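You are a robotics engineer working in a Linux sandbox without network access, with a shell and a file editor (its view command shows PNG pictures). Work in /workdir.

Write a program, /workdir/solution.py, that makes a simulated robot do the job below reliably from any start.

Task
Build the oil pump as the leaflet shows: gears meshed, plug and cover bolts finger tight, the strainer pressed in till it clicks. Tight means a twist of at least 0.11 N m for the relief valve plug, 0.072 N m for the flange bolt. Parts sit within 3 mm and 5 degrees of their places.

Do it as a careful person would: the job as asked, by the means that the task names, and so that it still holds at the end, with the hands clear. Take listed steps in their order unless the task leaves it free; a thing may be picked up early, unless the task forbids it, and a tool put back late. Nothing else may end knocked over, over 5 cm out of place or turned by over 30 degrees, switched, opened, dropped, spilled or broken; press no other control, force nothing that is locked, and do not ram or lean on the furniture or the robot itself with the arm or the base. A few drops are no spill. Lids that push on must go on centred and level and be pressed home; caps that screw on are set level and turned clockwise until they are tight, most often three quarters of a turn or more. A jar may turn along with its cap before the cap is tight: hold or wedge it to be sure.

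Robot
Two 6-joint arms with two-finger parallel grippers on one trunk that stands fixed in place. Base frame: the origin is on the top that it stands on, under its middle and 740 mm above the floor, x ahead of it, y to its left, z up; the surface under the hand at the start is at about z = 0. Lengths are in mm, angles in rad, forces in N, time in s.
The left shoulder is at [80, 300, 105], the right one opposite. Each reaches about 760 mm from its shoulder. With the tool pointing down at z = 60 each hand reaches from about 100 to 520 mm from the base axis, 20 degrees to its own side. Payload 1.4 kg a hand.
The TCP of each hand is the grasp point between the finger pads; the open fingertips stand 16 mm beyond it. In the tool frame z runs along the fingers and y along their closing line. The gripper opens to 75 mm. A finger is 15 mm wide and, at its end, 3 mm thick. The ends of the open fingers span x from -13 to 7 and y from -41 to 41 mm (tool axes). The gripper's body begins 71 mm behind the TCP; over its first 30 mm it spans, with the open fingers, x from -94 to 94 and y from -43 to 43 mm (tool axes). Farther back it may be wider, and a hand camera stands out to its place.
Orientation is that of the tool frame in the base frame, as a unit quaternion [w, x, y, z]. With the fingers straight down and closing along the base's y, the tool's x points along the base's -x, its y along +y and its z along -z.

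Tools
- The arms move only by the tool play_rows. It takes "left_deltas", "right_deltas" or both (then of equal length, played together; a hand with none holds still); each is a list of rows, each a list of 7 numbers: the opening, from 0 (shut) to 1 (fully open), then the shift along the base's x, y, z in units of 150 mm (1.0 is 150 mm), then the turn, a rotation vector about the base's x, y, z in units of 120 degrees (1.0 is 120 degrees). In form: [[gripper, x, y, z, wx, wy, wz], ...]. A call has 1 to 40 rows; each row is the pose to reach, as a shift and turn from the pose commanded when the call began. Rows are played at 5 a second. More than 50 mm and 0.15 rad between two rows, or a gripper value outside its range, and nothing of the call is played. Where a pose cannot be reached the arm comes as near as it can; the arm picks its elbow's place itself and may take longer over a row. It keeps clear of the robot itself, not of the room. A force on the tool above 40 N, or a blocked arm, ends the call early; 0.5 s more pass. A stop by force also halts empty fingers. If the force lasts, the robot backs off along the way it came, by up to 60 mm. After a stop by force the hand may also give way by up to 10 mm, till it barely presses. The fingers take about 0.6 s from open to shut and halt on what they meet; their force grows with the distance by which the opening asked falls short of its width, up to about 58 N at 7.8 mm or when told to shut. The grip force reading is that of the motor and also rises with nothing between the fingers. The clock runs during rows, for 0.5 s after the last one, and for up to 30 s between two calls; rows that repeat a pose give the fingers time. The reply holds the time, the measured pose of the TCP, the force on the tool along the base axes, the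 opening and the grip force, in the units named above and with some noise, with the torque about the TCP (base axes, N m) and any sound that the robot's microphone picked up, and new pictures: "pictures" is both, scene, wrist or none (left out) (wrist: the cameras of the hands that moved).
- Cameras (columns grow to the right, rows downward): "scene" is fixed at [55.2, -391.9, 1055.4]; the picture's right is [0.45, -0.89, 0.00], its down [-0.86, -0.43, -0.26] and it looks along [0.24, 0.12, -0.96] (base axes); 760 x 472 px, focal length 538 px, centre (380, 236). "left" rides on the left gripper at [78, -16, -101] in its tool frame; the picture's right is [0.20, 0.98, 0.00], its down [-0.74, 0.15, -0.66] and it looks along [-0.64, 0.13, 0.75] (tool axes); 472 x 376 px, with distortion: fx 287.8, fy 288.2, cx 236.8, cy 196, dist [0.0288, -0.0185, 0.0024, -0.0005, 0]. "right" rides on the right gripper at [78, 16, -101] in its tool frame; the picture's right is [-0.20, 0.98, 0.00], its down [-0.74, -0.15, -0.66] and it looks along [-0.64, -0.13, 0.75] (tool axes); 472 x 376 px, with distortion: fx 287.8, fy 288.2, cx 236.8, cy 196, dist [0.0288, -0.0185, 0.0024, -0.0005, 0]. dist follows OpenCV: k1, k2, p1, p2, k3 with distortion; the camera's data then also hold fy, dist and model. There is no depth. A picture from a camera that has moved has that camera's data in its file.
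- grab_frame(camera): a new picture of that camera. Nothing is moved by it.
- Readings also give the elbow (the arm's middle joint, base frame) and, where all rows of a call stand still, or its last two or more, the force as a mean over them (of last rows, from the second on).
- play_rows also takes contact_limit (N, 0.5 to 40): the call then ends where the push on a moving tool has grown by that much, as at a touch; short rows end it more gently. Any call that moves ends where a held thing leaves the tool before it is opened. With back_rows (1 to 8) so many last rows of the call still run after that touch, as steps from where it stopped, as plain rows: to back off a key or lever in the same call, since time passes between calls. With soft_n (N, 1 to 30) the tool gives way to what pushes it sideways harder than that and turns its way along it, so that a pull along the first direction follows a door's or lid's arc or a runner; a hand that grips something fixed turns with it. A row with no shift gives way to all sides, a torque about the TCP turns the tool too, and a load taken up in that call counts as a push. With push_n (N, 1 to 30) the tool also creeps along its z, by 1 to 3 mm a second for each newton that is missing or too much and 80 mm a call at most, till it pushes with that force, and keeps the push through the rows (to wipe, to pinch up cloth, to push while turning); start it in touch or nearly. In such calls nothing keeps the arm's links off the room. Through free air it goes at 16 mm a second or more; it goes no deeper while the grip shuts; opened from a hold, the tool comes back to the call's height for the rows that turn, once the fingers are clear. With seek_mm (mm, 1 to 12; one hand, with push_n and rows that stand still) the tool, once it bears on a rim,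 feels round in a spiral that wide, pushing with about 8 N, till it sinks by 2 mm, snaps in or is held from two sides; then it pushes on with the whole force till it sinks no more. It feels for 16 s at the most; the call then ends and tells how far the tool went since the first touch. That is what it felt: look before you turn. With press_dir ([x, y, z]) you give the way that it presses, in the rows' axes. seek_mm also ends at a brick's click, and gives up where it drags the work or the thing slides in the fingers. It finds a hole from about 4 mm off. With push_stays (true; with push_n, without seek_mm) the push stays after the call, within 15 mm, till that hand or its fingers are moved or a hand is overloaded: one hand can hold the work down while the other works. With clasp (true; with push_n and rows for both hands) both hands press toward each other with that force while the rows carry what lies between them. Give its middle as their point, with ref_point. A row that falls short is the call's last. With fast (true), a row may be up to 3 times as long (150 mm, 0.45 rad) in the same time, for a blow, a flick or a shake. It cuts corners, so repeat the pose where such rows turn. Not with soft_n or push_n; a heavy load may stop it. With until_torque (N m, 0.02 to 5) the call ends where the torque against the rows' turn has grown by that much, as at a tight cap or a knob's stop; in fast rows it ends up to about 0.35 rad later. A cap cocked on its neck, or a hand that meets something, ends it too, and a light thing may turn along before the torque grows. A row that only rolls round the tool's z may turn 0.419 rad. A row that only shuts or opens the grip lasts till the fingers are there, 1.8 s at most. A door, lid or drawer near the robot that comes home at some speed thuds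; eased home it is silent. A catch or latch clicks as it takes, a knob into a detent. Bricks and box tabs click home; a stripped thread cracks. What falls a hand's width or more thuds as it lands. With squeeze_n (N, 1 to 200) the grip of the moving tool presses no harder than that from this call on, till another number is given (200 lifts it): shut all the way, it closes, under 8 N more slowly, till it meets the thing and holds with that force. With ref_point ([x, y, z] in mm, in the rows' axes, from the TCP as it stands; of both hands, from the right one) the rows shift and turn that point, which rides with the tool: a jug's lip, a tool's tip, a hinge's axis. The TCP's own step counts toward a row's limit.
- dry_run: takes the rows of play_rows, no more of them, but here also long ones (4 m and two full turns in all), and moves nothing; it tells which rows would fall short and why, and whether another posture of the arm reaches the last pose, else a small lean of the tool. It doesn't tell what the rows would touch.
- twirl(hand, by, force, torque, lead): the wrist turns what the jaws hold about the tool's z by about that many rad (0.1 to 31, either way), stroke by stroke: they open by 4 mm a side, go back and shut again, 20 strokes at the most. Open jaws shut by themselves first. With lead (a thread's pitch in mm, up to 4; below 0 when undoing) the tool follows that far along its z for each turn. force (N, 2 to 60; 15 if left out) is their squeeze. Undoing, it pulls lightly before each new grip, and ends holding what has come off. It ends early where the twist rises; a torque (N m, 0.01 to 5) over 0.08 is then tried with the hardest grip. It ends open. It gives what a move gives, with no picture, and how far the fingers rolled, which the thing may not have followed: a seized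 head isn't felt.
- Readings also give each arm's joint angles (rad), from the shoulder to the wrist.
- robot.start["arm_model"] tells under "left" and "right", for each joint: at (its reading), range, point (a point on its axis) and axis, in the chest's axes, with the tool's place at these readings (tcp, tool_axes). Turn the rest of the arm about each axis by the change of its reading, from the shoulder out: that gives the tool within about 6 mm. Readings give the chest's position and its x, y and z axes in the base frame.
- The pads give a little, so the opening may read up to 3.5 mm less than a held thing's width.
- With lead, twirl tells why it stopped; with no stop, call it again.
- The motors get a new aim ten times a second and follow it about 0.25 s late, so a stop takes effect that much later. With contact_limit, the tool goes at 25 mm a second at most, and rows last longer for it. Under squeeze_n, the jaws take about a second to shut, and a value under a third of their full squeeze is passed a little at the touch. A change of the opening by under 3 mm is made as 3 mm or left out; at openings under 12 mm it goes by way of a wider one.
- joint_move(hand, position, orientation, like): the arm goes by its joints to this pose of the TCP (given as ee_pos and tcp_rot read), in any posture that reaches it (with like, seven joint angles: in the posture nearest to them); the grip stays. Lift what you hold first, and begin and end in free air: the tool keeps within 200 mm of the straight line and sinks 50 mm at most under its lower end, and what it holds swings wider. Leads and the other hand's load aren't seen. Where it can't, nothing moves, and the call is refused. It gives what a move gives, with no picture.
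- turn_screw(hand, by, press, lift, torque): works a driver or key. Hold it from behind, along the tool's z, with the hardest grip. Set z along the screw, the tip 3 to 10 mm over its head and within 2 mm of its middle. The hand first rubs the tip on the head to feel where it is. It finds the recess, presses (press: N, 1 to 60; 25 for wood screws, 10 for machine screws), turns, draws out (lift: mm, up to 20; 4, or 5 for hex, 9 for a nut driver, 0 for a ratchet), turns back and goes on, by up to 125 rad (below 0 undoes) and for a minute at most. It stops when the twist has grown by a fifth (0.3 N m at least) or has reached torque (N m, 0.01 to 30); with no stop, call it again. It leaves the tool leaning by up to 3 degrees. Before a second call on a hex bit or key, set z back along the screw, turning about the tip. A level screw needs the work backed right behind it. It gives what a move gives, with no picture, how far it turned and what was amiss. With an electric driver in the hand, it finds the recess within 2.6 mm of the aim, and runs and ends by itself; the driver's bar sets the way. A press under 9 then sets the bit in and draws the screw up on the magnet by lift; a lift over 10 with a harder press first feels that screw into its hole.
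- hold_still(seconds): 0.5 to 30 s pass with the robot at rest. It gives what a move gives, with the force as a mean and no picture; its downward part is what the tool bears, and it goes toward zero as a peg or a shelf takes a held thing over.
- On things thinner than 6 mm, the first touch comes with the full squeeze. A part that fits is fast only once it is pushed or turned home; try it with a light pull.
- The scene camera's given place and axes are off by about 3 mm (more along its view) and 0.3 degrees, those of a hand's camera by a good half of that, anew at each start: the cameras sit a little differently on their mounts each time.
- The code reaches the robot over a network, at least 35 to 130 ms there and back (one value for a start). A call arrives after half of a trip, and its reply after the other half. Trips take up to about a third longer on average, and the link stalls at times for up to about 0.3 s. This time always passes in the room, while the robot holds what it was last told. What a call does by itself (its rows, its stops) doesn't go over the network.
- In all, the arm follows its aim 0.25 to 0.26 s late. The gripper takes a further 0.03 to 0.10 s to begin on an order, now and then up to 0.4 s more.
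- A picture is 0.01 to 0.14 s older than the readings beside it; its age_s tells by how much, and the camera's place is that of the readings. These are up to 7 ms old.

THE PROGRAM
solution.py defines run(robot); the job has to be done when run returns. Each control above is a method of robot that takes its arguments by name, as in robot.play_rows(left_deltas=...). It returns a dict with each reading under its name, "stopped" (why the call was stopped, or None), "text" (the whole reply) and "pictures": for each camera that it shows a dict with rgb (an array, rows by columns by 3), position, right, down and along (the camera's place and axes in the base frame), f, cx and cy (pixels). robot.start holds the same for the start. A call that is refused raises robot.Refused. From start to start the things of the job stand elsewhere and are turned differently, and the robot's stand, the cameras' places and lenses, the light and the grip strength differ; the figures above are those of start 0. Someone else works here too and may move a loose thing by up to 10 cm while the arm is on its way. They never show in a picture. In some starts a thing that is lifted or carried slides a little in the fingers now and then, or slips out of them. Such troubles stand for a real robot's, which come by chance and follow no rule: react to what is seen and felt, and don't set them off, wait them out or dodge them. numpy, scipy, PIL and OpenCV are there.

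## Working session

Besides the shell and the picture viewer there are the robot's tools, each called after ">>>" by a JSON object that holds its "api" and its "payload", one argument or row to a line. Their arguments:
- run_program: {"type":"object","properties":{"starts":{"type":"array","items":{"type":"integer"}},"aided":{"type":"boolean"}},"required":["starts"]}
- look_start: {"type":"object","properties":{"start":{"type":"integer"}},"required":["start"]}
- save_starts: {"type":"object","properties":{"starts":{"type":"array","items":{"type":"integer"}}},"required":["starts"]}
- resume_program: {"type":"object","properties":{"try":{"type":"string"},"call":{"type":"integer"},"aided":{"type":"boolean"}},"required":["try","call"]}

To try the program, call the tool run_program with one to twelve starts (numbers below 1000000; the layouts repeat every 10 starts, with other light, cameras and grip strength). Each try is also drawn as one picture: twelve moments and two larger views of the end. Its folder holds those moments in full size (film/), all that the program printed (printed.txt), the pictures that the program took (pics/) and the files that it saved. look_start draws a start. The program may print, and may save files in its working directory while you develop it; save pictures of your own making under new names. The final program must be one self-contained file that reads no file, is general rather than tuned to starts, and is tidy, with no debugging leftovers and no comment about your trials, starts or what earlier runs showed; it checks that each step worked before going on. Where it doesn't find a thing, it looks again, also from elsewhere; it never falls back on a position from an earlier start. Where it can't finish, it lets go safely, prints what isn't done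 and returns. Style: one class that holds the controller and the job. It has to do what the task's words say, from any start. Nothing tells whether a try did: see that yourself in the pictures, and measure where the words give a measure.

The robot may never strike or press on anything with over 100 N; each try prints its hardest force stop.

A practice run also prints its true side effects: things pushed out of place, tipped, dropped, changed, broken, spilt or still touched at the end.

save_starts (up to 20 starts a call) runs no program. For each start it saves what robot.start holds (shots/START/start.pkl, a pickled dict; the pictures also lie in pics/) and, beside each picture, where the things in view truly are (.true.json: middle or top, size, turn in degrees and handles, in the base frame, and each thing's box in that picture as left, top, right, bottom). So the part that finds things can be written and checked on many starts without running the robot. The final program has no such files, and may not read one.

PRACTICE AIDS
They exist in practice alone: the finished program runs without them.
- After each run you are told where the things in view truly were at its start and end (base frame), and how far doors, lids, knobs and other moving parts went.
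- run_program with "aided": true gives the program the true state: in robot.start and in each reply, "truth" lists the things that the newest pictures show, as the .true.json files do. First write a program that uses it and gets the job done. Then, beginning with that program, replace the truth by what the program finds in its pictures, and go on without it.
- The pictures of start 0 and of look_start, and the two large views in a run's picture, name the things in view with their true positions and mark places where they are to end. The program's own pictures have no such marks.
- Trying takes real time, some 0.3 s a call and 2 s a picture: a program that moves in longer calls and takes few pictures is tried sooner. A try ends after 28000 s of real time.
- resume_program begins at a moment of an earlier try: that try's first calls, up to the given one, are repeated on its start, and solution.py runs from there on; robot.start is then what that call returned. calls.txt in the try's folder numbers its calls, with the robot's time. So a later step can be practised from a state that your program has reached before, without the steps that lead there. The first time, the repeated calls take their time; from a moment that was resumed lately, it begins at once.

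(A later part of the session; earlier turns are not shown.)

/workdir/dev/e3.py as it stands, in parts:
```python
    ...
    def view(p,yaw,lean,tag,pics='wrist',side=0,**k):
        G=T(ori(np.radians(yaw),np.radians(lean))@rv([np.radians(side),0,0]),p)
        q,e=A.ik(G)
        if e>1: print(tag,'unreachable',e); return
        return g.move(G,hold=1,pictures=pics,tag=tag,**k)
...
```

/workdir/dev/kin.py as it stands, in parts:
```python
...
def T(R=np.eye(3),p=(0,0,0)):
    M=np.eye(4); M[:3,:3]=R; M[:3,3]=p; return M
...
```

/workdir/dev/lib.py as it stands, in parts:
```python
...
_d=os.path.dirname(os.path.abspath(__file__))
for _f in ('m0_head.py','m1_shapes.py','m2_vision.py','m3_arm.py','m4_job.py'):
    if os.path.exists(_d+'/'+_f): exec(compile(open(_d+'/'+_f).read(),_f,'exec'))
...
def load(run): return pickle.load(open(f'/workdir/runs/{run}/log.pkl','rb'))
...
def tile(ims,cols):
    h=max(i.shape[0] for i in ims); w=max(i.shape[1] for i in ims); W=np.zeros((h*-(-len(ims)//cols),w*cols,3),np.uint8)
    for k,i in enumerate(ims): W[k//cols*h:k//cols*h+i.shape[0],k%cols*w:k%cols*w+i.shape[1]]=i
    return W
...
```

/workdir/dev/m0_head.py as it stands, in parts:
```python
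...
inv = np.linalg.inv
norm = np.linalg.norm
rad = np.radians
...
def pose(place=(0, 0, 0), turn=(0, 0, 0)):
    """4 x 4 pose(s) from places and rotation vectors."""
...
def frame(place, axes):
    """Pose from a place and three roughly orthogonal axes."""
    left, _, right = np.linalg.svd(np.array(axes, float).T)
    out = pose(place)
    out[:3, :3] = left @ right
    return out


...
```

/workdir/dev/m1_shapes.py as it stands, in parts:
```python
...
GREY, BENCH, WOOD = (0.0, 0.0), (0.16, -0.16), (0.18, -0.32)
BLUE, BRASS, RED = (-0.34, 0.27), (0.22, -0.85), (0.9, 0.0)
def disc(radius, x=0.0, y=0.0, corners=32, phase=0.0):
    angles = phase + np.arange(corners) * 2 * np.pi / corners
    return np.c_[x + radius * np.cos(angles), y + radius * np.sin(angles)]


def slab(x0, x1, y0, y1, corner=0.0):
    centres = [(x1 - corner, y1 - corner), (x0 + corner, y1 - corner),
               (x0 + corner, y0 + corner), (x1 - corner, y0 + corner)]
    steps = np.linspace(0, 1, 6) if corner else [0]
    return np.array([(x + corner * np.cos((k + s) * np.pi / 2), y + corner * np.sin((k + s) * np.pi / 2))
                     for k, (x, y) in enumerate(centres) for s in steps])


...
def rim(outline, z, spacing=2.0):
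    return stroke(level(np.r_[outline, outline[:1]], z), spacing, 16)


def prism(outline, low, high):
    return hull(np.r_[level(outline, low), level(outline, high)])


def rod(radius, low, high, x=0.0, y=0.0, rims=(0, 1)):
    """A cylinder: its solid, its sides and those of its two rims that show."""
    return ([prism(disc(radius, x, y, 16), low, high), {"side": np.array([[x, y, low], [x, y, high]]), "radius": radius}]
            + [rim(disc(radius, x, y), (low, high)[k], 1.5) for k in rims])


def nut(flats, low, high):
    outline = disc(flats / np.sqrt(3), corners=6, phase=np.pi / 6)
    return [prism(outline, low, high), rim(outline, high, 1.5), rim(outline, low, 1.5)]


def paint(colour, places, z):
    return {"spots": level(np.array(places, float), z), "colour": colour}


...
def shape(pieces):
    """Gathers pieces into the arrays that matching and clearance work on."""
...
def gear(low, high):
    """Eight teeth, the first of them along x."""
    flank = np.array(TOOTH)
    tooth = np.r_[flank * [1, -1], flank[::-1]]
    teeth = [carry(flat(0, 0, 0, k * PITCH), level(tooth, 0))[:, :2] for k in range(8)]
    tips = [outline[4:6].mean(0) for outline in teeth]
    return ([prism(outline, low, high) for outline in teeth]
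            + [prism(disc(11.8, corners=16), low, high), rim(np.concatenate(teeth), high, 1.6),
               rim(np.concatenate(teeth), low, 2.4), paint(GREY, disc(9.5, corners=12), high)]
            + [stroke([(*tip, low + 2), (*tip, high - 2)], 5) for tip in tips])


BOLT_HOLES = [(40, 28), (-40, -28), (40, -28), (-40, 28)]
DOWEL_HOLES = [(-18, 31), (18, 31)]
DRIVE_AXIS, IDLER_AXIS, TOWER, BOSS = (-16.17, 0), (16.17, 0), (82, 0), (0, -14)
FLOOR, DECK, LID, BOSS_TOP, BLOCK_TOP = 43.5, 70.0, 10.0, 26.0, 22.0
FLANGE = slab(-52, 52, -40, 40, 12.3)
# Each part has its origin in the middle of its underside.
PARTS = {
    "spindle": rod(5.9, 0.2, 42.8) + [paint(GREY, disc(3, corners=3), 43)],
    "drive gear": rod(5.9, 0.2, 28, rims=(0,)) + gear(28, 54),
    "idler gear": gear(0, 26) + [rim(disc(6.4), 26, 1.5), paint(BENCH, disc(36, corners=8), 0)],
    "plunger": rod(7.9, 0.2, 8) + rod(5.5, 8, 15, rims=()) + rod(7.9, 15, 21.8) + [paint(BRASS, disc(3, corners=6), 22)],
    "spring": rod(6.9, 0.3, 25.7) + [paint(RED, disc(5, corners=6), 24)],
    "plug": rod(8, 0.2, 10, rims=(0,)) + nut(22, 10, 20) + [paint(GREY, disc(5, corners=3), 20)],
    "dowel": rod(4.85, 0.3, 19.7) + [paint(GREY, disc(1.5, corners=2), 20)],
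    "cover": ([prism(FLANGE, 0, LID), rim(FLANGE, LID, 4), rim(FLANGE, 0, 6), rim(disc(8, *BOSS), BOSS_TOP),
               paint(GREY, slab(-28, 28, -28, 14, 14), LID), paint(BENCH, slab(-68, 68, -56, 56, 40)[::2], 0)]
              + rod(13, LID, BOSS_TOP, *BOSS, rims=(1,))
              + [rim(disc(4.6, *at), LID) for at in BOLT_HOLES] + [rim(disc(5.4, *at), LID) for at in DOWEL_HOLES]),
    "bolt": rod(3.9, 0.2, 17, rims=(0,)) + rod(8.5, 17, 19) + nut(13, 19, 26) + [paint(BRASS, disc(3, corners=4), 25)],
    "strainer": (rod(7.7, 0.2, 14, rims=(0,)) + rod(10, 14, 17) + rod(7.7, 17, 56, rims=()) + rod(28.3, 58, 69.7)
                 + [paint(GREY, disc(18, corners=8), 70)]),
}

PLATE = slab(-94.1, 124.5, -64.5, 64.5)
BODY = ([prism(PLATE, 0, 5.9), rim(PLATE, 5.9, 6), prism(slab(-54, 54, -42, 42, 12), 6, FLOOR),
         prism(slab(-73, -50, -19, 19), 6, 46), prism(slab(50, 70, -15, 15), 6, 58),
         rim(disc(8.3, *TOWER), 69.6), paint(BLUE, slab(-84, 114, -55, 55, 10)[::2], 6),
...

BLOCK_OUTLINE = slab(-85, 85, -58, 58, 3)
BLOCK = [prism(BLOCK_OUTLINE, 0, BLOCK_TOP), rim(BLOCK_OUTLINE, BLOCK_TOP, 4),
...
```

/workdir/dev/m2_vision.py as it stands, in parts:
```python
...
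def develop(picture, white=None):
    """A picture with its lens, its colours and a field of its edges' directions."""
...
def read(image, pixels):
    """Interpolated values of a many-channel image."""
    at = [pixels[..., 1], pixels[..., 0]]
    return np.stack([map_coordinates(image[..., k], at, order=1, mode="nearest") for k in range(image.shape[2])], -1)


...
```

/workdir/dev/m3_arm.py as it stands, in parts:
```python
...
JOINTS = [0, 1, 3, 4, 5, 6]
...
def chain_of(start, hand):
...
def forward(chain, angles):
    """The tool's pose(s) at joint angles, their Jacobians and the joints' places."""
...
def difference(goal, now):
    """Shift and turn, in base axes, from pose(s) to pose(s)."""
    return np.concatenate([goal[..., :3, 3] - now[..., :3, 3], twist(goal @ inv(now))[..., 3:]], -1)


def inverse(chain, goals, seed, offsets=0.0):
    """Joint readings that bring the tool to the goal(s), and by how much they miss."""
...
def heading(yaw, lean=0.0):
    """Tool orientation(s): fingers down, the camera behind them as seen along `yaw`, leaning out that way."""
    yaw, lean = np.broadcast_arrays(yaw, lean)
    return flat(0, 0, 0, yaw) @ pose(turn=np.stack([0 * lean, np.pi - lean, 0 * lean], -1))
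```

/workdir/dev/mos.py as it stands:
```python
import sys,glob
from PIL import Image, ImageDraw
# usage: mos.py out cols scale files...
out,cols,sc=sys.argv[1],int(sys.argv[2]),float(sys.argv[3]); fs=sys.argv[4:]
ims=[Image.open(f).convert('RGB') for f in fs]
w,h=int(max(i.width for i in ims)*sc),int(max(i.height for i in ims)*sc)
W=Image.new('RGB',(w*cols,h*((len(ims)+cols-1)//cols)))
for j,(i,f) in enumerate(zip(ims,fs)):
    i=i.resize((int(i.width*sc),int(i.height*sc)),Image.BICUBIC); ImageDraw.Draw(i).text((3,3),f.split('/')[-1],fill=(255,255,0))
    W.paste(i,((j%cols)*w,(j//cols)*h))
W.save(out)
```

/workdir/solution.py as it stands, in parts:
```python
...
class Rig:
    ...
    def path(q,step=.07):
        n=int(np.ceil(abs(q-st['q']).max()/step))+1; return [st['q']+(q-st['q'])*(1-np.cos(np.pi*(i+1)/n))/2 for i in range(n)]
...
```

View /workdir/v/a.png

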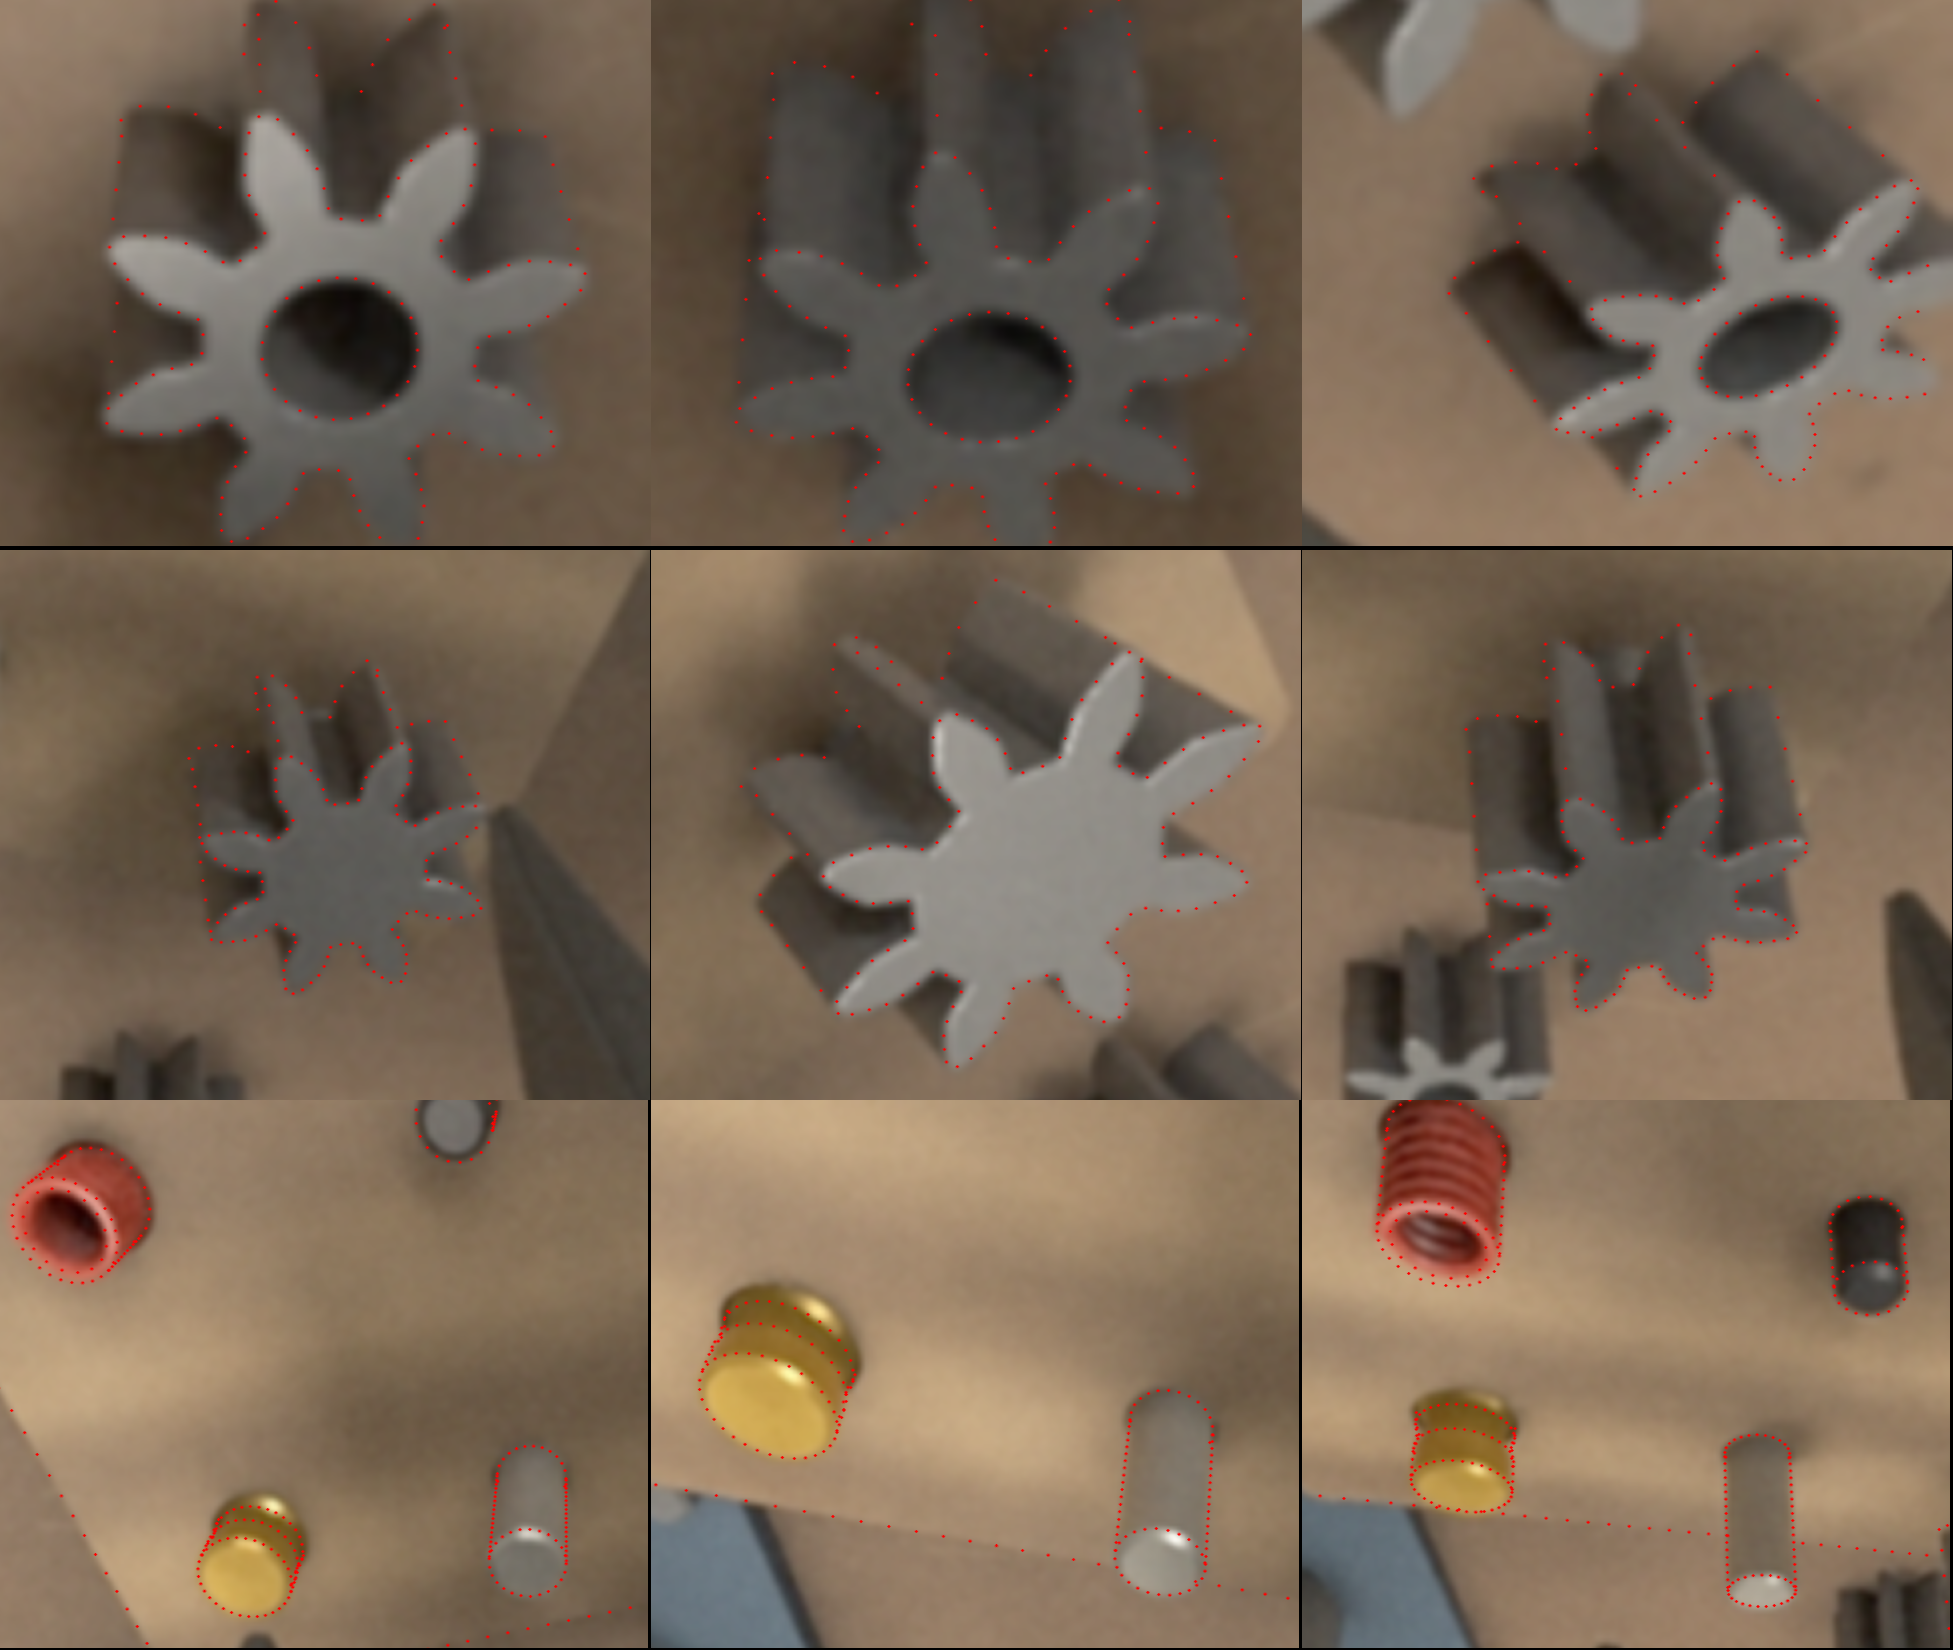

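View /workdir/v/b.png

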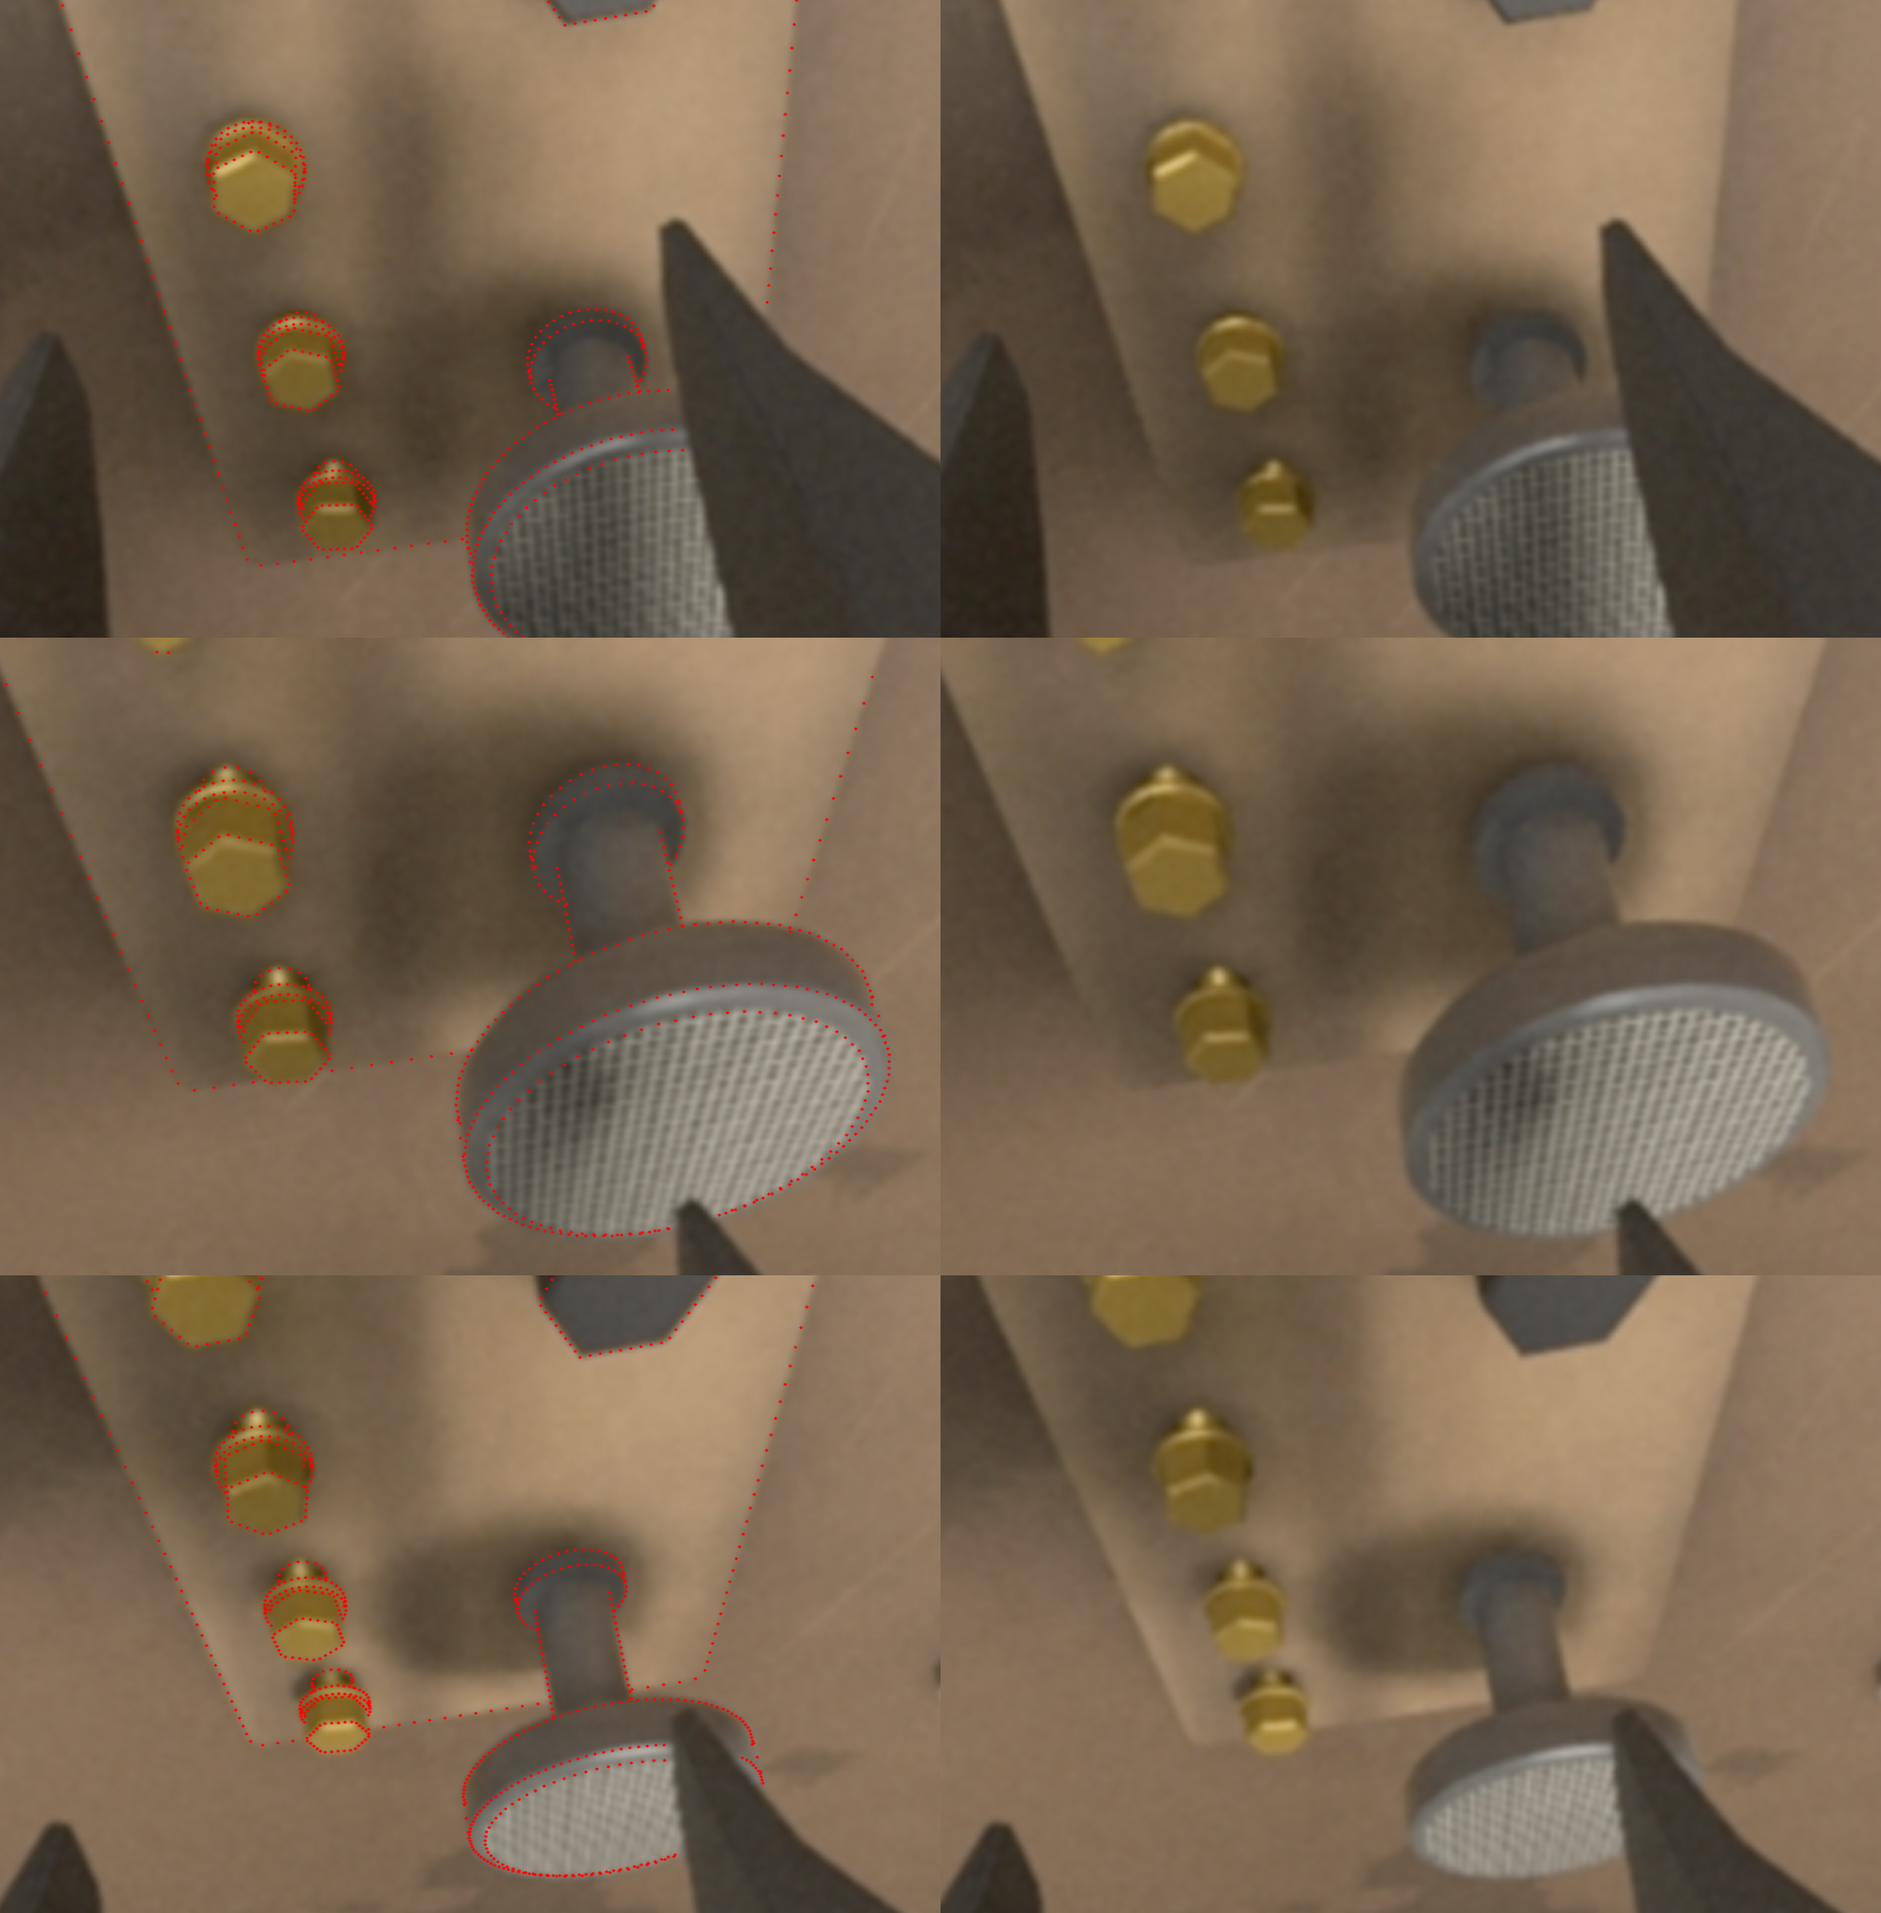

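```bash
cd /workdir/dev; python3 - <<'E'
s=open('m1_shapes.py').read()
a=s.index('TOOTH = '); b=s.index('\n',a)
s=s[:a]+'TOOTH = [(10.9, 2.5), (14.0, 2.86), (16.2, 2.63), (18.0, 1.9), (20.1, 0.78)]'+s[b:]
s=s.replace("disc(11.8, corners=16)","disc(11.1, corners=16)").replace("disc(9.5, corners=12)","disc(9, corners=8)")
s=s.replace("(82, 0), (0, -14)","(82, 0), (0, -16)").replace("43.5, 70.0, 10.0, 26.0, 22.0","43.5, 70.0, 8.0, 26.0, 22.0")
a=s.index('PARTS = {'); b=s.index('PLATE = ')
s=s[:a]+'''PARTS = {
    "spindle": rod(5.96, 0.5, 42.5) + [paint(GREY, disc(3, corners=3), 43)],
    "drive gear": rod(5.96, 0.5, 28, rims=(0,)) + gear(28.2, 53.6),
    "idler gear": gear(0.2, 25.8) + [rim(disc(6.3), 25.8, 1.5), paint(BENCH, disc(36, corners=8), 0)],
    "plunger": (rod(7.85, 0.5, 8.3) + rod(6, 8.3, 15.5, rims=()) + rod(7.85, 15.5, 21.6)
                + [paint(BRASS, disc(3, corners=6), 22)]),
    "spring": rod(6.85, 0.6, 25.3) + [paint(RED, disc(5, corners=6), 24)],
    "plug": rod(7.9, 0.4, 8, rims=(0,)) + nut(22.1, 8.3, 19.6) + [paint(GREY, disc(5, corners=3), 20)],
    "dowel": rod(5.05, 0.7, 19.3) + [paint(GREY, disc(1.5, corners=2), 20)],
    "cover": ([prism(FLANGE, 0, LID), rim(FLANGE, LID, 4), rim(FLANGE, 0.2, 6), rim(disc(8.1, *BOSS), BOSS_TOP - 1.2),
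               paint(GREY, slab(-28, 28, -28, 14, 14)[::2], LID), paint(BENCH, slab(-68, 68, -56, 56, 40)[::2], 0)]
              + rod(13.9, LID, BOSS_TOP - 0.8, *BOSS)
              + [rim(disc(4.4, *at), LID) for at in BOLT_HOLES] + [rim(disc(5.2, *at), LID) for at in DOWEL_HOLES]),
    "bolt": (rod(3.9, 0.4, 16, rims=(0,)) + rod(8.25, 16.3, 18.4) + nut(13.1, 18.4, 25.5)
             + [paint(BRASS, disc(3, corners=4), 25)]),
    "strainer": (rod(7.9, 0.5, 14, rims=(0,)) + rod(11.5, 14.3, 18) + rod(7.9, 18, 60, rims=()) + rod(28.5, 60.3, 69.4)
                 + [rim(disc(25.6), 70), paint(GREY, disc(18, corners=8), 70)]),
}

'''+s[b:]
s=s.replace("slab(-85, 85, -58, 58, 3)","slab(-85, 85, -58, 58, 4)")
open('m1_shapes.py','w').write(s)
E
cat ../runs/006_start0/printed.txt | cut -c1-200; python3 - <<'E'
import pickle,numpy as np
st,log=pickle.load(open('/workdir/runs/006_start0/log.pkl','rb'))
print(st['arm_model']['right']); print(log[5][3]['text']); print(log[5][3].keys())
E
```

```text
none mean [ 0.7 -0.2 -0.5 -1.6  4.2 -4.6  2.2 -0.5 -3. ] std [1.5 1.4 1.3 1.8 3.2 2.8 6.  7.2 6.4] 13.506289720535278
fast1 mean [ 0.4  0.5 -0.3 -1.4  1.9 -2.4 -0.3 -3.   3.5] std [0.5 0.5 0.6 0.9 1.1 4.1 2.6 2.8 1.1] 24.313066720962524
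fast2 mean [ 0.2  0.  -0.4 -0.4  0.4 -0.4 -1.   0.8  1.5] std [0.4 0.6 0.4 1.4 1.8 3.  1.  0.9 1.1] 26.912181854248047
slow1 mean [-0.1  0.2 -0.1 -0.7  1.  -1.8  1.9 -1.8  0.3] std [0.5 0.3 0.9 0.9 2.1 3.8 0.9 1.2 0.7] 31.95288372039795
slow1.5 mean [ 0.2  0.1 -0.5 -1.2  2.  -1.6  0.7 -1.2  0.6] std [0.3 0.5 0.6 1.7 1.  2.4 1.5 0.9 0.9] 38.540668964385986
ramp 1 [-1.5  0.3 -1.2 -2.1  9.  -7.6 12.  -8.8 -5. ] [-1.0, -1.1, -1.8] [0.01, 0.06, 0.05]
  later [-1.3  0.3 -1.  -2.1  9.  -7.6 12.  -8.8 -4. ]
ramp -1 [  1.2   1.1   0.2   3.9  -6.    4.4 -12.    9.2   9. ] [-6.1, -2.4, -3.7] [-0.07, -0.08, -0.07]
  later [  1.3   1.1   0.3   3.9  -6.    4.4 -12.    9.2   9. ]
ramp 1 [-2.   0.2 -1.3 -2.1  1.   4.4  3.  -8.8 -4. ] [6.7, 0.9, 2.1] [0.04, 0.04, 0.06]
  later [-1.8  0.2 -1.3 -2.1  1.   4.4  2.  -8.8 -4. ]
ramp -1 [ 1.2 -0.1 -0.3 -0.1 -1.   1.4 -7.   7.2  5. ] [-5.0, 0.2, -1.8] [-0.03, -0.08, -0.05]
  later [ 1.1 -0.3 -0.2 -0.1 -1.  -0.6 -5.   7.2  5. ]
25 [-0.9 -1.5  1.3 -3.7 -3.4 -2.5  7.4  5.2  4.3] [-0.2, 1.3, 2.6] [-0.1, 0.05, -0.02]
20 [-1.  -0.7  1.6 -0.7 -4.9 -0.5  7.9  5.2  4.3] [-0.3, 0.0, 2.8] [-0.06, 0.05, -0.04]
16 [-1.5 -1.2  1.6 -2.7 -6.2  0.1  7.6  5.2  4.3] [-0.8, 0.5, 1.9] [-0.05, 0.04, -0.06]
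12 [-1.8 -0.8  3.  -2.7 -7.8 -4.  15.2  5.2  4.3] [1.0, -0.6, 7.6] [0.0, 0.1, -0.09]
8 [ -2.1  -0.9   6.2  -2.7 -12.5 -10.8  30.8   5.2   4.3] [0.6, 0.9, 19.1] [-0.04, -0.07, -0.01]
4 [ -4.2  -1.    8.8  -2.7 -19.5 -12.5  42.5   5.2   4.3] [2.0, 0.4, 25.7] [-0.05, 0.03, 0.0]
0 [ -5.   -1.2  10.7  -2.7 -19.7 -18.9  56.1   5.2   2.3] [5.4, 0.2, 29.9] [-0.02, 0.07, -0.07]
-4 [ -5.6  -1.5  13.4  -3.7 -27.1 -22.1  66.7   5.2   2.3] [6.8, 1.9, 37.3] [-0.08, 0.11, -0.04]
STOP stopped in row 2 (right hand): the force on the tool passed its limit at 44 N (the readings are from after the stop); the commanded pose is now the measured one
-8 [ -2.6  -0.4  22.2  -2.7 -46.8 -39.1  87.3   3.2   4.3] [0.3, 1.0, 16.0] [-0.09, 0.01, -0.01]
-12 [ -3.5  -0.8  25.3  -2.7 -53.7 -44.8 105.    3.2   4.3] [1.1, 0.7, 22.8] [-0.07, -0.04, -0.02]
-4 [ -2.6  -0.6  18.9  -2.7 -39.1 -34.1  77.7   3.2   4.3] [-1.5, 0.8, 7.6] [-0.06, -0.06, -0.04]
4 [ -4.8  -0.6  15.6  -2.7 -28.5 -29.5  74.5   3.2   4.3] [0.3, 1.0, -3.1] [0.02, -0.02, -0.02]
12 [ -4.3  -0.6  15.6  -2.7 -23.8 -35.   76.2   3.2   4.3] [0.6, -0.5, -2.9] [-0.01, -0.06, 0.02]
20 [ -4.5  -0.6  14.9  -2.7 -22.9 -33.5  73.9   3.2   4.3] [0.2, -0.9, -2.8] [-0.01, -0.05, -0.02]
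40 [ -3.9  -0.3  15.1  -0.7 -18.  -39.4  72.8   3.2   4.3] [-0.3, -0.7, -2.5] [0.01, -0.04, 0.0]
{'at': [0.00436, 0.43337, 0.0, 1.27165, 1.42855, 1.56224, 0.01152], 'range': [[-2.58309, 3.01942], [-1.53589, 2.05949], [0.0, 0.0], [0.03491, 3.05433], [-1.53589, 1.53589], [0.03491, 3.10669], [-2.05949, 2.05949]], 'point': [[60.0, -300.0, -40.9], [80.0, -299.9, 0.0], [80.0, -299.9, 0.0], [190.9, -299.4, 239.6], [441.7, -298.3, 266.3], [481.8, -298.1, 192.6], [442.6, -298.0, 157.0]], 'axis': [[0.0, 0.0, 1.0], [-0.0044, 1.0, 0.0], [0.0, 0.0, 0.0], [-0.0044, 1.0, 0.0], [-0.0044, 1.0, 0.0], [-1.0, -0.0044, -0.008], [0.0079, 0.0086, -0.9999]], 'slides': [False, False, False, False, False, False, False], 'tcp': [399.6, -296.6, 25.7], 'tool_axes': [[-0.9999, 0.0072, -0.0079], [0.0071, 0.9999, 0.0087], [0.0079, 0.0086, -0.9999]]}
time_s: 7.5
left_ee_pos: [399.9, 297.4, 115.6]
left_tcp_rot: [0.004, 0.004, 1.0, -0.004]
left_force: [-0.3, -0.5, -0.6]
left_wrist_torque: [0.01, 0.01, 0.0]
left_gripper_width: 75.0
left_finger_force: 0.0
left_joint angles: [0.003, 0.428, 0.0, 1.339, 1.365, 1.562, -0.005]
left_elbow: [189.9, 298.9, 344.8]
right_ee_pos: [400.9, -201.2, 119.6]
right_tcp_rot: [0.017, -0.117, 0.993, -0.012]
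right_force: [-6.6, -1.4, -1.3]
right_wrist_torque: [0.05, 0.07, 0.06]
right_gripper_width: 75.0
right_finger_force: 0.0
right_joint angles: [0.29, 0.471, 0.0, 1.257, 1.382, 1.6, 0.054]
right_elbow: [193.9, -260.0, 340.1]
right joints allow a turn about the tool's z of: [2.094, -2.094]
chest position: [0.0, -0.2, 105.2]
chest axes: [[1.0, 0.0, 0.0], [0.0, 1.0, 0.0], [0.0, 0.0, 1.0]]
dict_keys(['stopped', 'text', 'time_s', 'left_ee_pos', 'left_tcp_rot', 'left_force', 'left_wrist_torque', 'left_gripper_width', 'left_finger_force', 'left_joint angles', 'left_elbow', 'right_ee_pos', 'right_tcp_rot', 'right_force', 'right_wrist_torque', 'right_gripper_width', 'right_finger_force', 'right_joint angles', 'right_elbow', "right joints allow a turn about the tool's z of", 'chest position', 'chest axes', 'truth', 'pictures'])
```

```bash
cd /workdir; python3 - <<'E'
import pickle,json,glob,numpy as np
for s in range(10):
    st=pickle.load(open(f'shots/{s}/start.pkl','rb')); T={}
    for f in glob.glob(f'shots/{s}/pics/*.true.json'):
        d=json.load(open(f)); d=d if isinstance(d,list) else d.get('things',d)
        for t in d: T[t['name']]=t
    print(s,'L',st['left_ee_pos'],'R',st['right_ee_pos'],{k.replace('wide ','').replace('pump ',''):(*map(int,v['centre'][:2]),int(v['yaw'])) for k,v in T.items() if k in('idler gear','pump cover','wide parts block','bolt block','pump leaflet')})
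E
python3 dev/mos.py v/a.png 3 0.8 shots/{2,4,6,7,8,9}/pics/000_scene.png
```

```text
0 L [399.8, 297.5, 115.5] R [399.5, -296.6, 130.8] {'idler gear': (225, 8, -65), 'cover': (601, -254, -34), 'bolt block': (453, -411, -14), 'leaflet': (499, 80, -47)}
1 L [398.8, 296.8, 123.6] R [156.9, -536.2, 131.2] {'idler gear': (254, 32, -20), 'cover': (553, -171, -40), 'leaflet': (600, 26, -42), 'parts block': (164, -145, -70)}
2 L [301.5, 241.2, 131.2] R [399.8, -296.7, 130.7] {'idler gear': (276, 128, -54), 'cover': (642, -222, -42), 'bolt block': (472, -399, -29), 'leaflet': (532, 93, -47)}
3 L [308.5, 296.9, 132.6] R [157.1, -537.1, 131.4] {'idler gear': (308, 31, -21), 'cover': (562, -174, -56), 'leaflet': (561, 79, -44), 'parts block': (160, -124, -61)}
4 L [400.2, 296.4, 130.1] R [399.0, -297.0, 130.9] {'idler gear': (404, 150, -44), 'cover': (588, -193, -51), 'bolt block': (454, -403, -27), 'parts block': (172, -157, -64), 'leaflet': (623, 4, -46)}
5 L [399.0, 296.7, 130.7] R [157.5, -537.0, 131.3] {'idler gear': (248, 62, -37), 'cover': (558, -288, -15), 'leaflet': (585, 35, -44), 'bolt block': (494, -455, -41)}
6 L [301.1, 241.1, 129.9] R [399.9, -296.8, 130.7] {'idler gear': (265, 89, -16), 'cover': (589, -203, -43), 'bolt block': (472, -380, -38), 'leaflet': (547, 95, -44), 'parts block': (157, -128, -40)}
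7 L [295.0, 375.3, 133.8] R [399.3, -296.2, 134.8] {'idler gear': (327, 22, -53), 'cover': (633, -158, -59), 'bolt block': (463, -398, -37), 'leaflet': (498, 132, -39)}
8 L [294.5, 375.6, 136.9] R [162.7, -534.6, 130.5] {'idler gear': (317, -21, -41), 'cover': (645, -192, -45), 'leaflet': (528, 119, -42), 'bolt block': (541, -409, -31)}
9 L [301.1, 241.1, 129.8] R [157.2, -536.9, 130.8] {'idler gear': (191, 45, -35), 'cover': (549, -169, -46), 'leaflet': (553, 93, -46), 'parts block': (160, -117, -77)}
```

View /workdir/v/a.png

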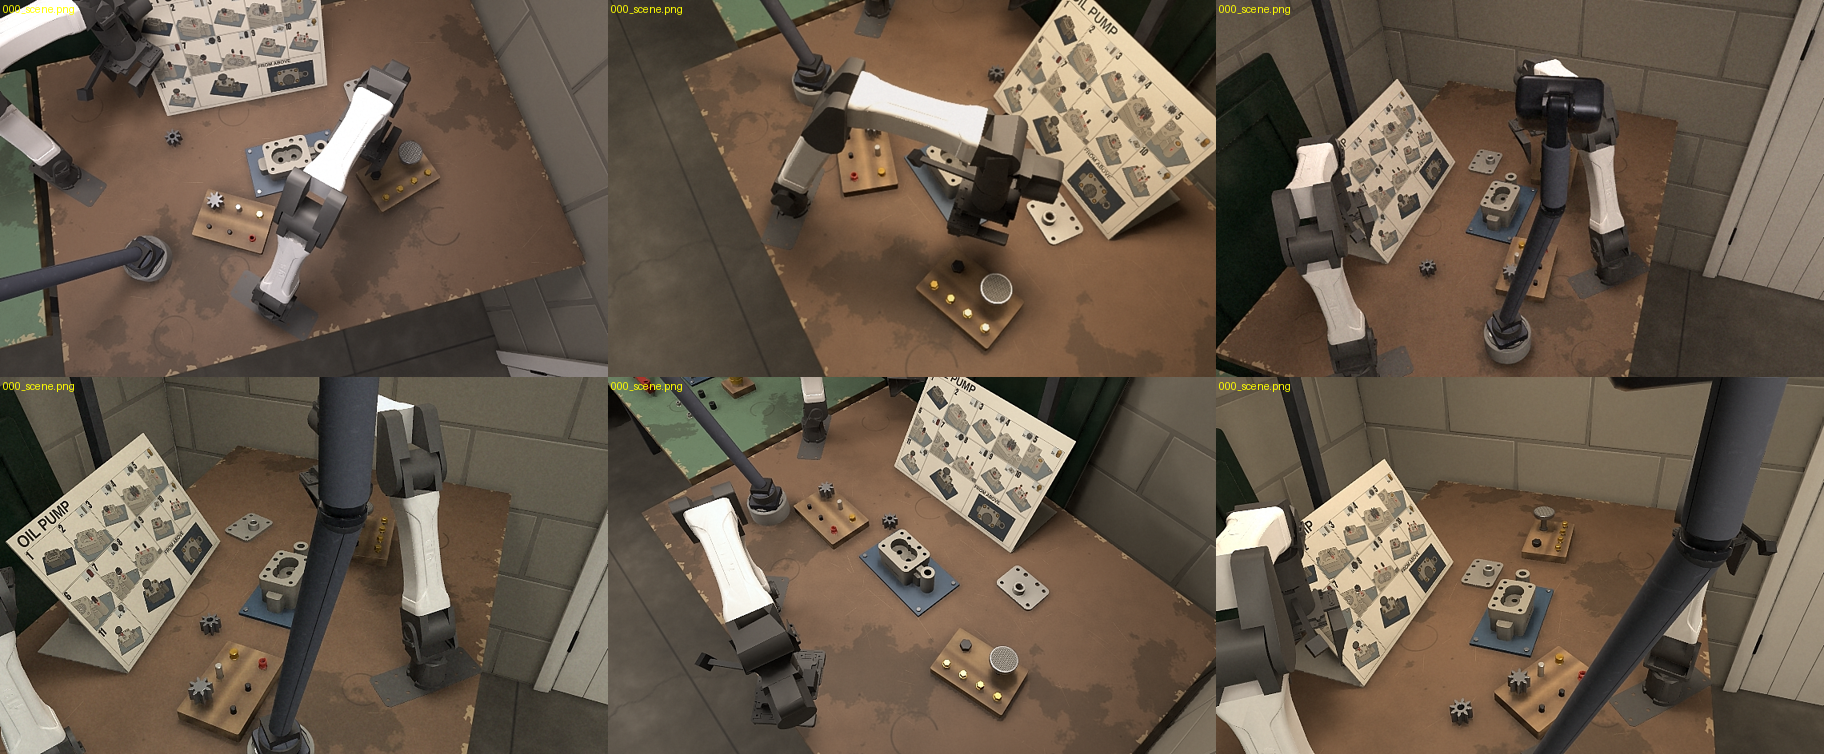

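```bash
cd /workdir/dev; cat > m4_job.py <<'E'

# ---------------------------------------------------------------- the job

ROW_UNITS = np.array([150, 150, 150] + [rad(120)] * 3)
ROCKING = np.array([-0.016, -0.024, -0.008])


class PumpBuilder:
    """Moves the right arm, keeps track of every thing and works through the leaflet."""

    def __init__(self, robot):
        self.robot, self.state = robot, robot.start
        self.chain = chain_of(robot.start, "right")
        self.hub = self.chain["points"][0, :2]
        picture = robot.start["pictures"]["right"]
        self.mount = inv(self.reading()) @ frame(picture["position"], [picture[k] for k in ("right", "down", "along")])
        self.offsets, self.bench, self.white, self.view = np.zeros(6), 0.0, None, None
        self.aim, self.opening = self.angles(), 1.0

    # ------------------------------------------------------------ moving

    def reading(self):
        return pose(self.state["right_ee_pos"], Rotation.from_quat(np.roll(self.state["right_tcp_rot"], -1)).as_rotvec())

    def angles(self):
        return inverse(self.chain, self.reading(), np.array(self.state["right_joint angles"])[JOINTS])[0]

    def tool_at(self, angles):
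        """Where the tool truly is at these joint readings."""
        return forward(self.chain, angles + self.offsets)[0]

    def solve(self, goals):
        """Joint readings for true tool pose(s), and by how much they miss."""
        seed = np.tile(self.chain["at"] * [0, 1, 1, 1, 1, 0], goals.shape[:-2] + (1,))
        seed[..., 0] = self.bearing(goals)
        return inverse(self.chain, goals, seed, self.offsets)

    def bearing(self, where):
        return np.arctan2(where[..., 1, 3] - self.hub[1], where[..., 0, 3] - self.hub[0])

    def play(self, path, opening=None, look=False, **limits):
        """Runs through joint readings, five a second. Tells whether nothing stopped it."""
        self.opening = self.opening if opening is None else float(np.clip(opening, 0, 1))
        for first in range(0, len(path), 40):
            some = path[first:first + 40]
            steps = difference(forward(self.chain, some)[0], forward(self.chain, self.aim)[0]) / ROW_UNITS
            pictures = "wrist" if look and first + 40 >= len(path) else "none"
            self.state = self.robot.play_rows(right_deltas=[[self.opening] + row for row in steps.tolist()],
                                              pictures=pictures, **limits)
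            self.aim = self.angles() if self.state["stopped"] else some[-1]
            if self.state["stopped"]:
                break
        if look:
            self.take_in((self.state["pictures"] or self.robot.grab_frame(camera="right")["pictures"])["right"])
        return not self.state["stopped"]

    def ramp(self, start, end):
        """A smooth way between two sets of joint readings."""
        tools = forward(self.chain, np.linspace(start, end, 9))[0]
        steps = difference(tools[1:], tools[:-1])
        rows = 1 + int(8 * np.pi / 2 * max(norm(steps[:, :3], axis=1).max() / 44, norm(steps[:, 3:], axis=1).max() / 0.13,
                                           abs(end - start).max() / 8 / 0.16))
        return start + np.outer(1 - np.cos(np.linspace(0, np.pi, rows + 1)[1:]), end - start) / 2

    def take_in(self, picture):
        self.view = develop(picture, self.white)
        self.white = self.view["white"]
        self.view.update(angles=self.angles(), width=self.state["right_gripper_width"])

    def park_left(self):
        """Draws the idle hand back beside its own base."""
        base = chain_of(self.robot.start, "left")["points"][0]
        shift = (base + [150, 90, 0] - self.state["left_ee_pos"]) * [1, 1, 0]
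        rows = [[1.0, *(shift * share / 150).tolist(), 0.0, 0.0, 0.0] for share in np.linspace(0, 1, 13)[1:]]
        self.state = self.robot.play_rows(left_deltas=rows, pictures="none")
E
cat > devlog.py <<'E'

import pickle, time, sys, traceback
np.set_printoptions(suppress=True, linewidth=200, precision=2)
class Logged:
    def __init__(s, robot): s.r = robot; s.log = []; s.start = robot.start; s.Refused = robot.Refused; s.job = None
    def __getattr__(s, name):
        def f(**k):
            r = getattr(s.r, name)(**k); s.log.append((name, k, r))
            if r.get('stopped'): print(f'   [{len(s.log)}] STOP', r['stopped'])
            return r
        return f
    def save(s): pickle.dump((s.start, s.log), open('log.pkl', 'wb'))
E
cat > x1.py <<'E'
def run(robot):
    L=Logged(robot); j=PumpBuilder(L)
    try:
        j.park_left()
        def go(G,look=True):
            q,m=j.solve(G); print(q,m.round(1)); j.play(j.ramp(j.aim,q),look=look)
        def ring(pan,r,z,lean,roll=0): return pose([*(j.hub+r*np.array([np.cos(pan),np.sin(pan)])),z])@heading(pan+roll,lean)
        pans=rad([-42,-14,14,42,70])
        for p in pans: go(ring(p,240,190,rad(14)))
        for (dx,dy,z,yaw,lean) in ((0,0,130,0,0),(0,0,120,70,0),(0,0,120,-70,0),(20,0,140,0,25),(0,0,130,50,25),(0,0,130,-50,25)):
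            a=rad(25+yaw); go(pose([370+dx+25*np.cos(a),-150+25*np.sin(a),z])@heading(a,rad(lean)))
    finally: L.save()
E
cat > build.sh <<'E'
#!/bin/sh
# usage: build.sh [dev footer files...]
cd /workdir/dev
if [ $# -eq 0 ]; then cat m0_head.py m1_shapes.py m2_vision.py m3_arm.py m4_job.py m5_run.py > ../solution.py
else cat m0_head.py m1_shapes.py m2_vision.py m3_arm.py m4_job.py devlog.py "$@" > ../solution.py; fi
python3 -m py_compile ../solution.py
E
chmod +x build.sh; ./build.sh x1.py; python3 - <<'E'
import sys; sys.path.insert(0,'/workdir/dev')
from lib import *
class R: pass
r=R(); r.start=pickle.load(open('/workdir/shots/1/start.pkl','rb')); j=PumpBuilder(r); print(j.mount,j.aim)
def ring(pan,r,z,lean,roll=0): return pose([*(j.hub+r*np.array([np.cos(pan),np.sin(pan)])),z])@heading(pan+roll,lean)
q,m=j.solve(ring(-.7,240,190,rad(14))); print(q,m,len(j.ramp(j.aim,q))); print(forward(j.chain,j.ramp(j.aim,q))[0][:,:3,3])
for (dx,dy,z,yaw,lean) in ((0,0,130,0,0),(0,0,120,70,0),(0,0,120,-70,0),(20,0,140,0,25),(0,0,130,50,25),(0,0,130,-50,25)):
    a=rad(25+yaw); print(j.solve(pose([370+dx+25*np.cos(a),-150+25*np.sin(a),z])@heading(a,rad(lean))))
E
```

```text
[[  -0.21   -0.74   -0.64   77.16]
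 [   0.98   -0.15   -0.14   17.  ]
 [   0.     -0.66    0.75 -101.28]
 [   0.      0.      0.      1.  ]] [-1.03  0.02  1.78  1.35  1.58 -1.02]
[-0.7  -0.15  1.69  1.36  1.57 -0.  ] 0.0002485323780609867 11
[[ 158.68 -534.91  132.43]
 [ 163.88 -531.03  135.99]
 [ 172.1  -524.6   141.54]
 [ 182.7  -515.84  148.55]
 [ 194.78 -505.19  156.46]
 [ 207.29 -493.43  164.65]
 [ 219.14 -481.57  172.56]
 [ 229.36 -470.76  179.59]
 [ 237.15 -462.12  185.16]
 [ 242.01 -456.54  188.76]
 [ 243.66 -454.61  190.  ]]
(array([0.45, 0.58, 1.05, 1.51, 1.57, 0.01]), np.float64(0.8843332799171096))
(array([ 0.62,  0.4 ,  1.37,  1.38,  1.57, -1.03]), np.float64(0.0019772740432245587))
(array([0.27, 0.39, 1.38, 1.38, 1.57, 1.06]), np.float64(0.003251758984129325))
(array([ 0.43,  0.21,  1.55,  0.95,  1.57, -0.01]), np.float64(0.00237127110165615))
(array([ 0.44,  0.18,  1.61,  1.06,  1.24, -0.82]), np.float64(0.0005201024700697102))
(array([0.46, 0.18, 1.6 , 1.07, 1.91, 0.85]), np.float64(0.0014156515447641593))
```

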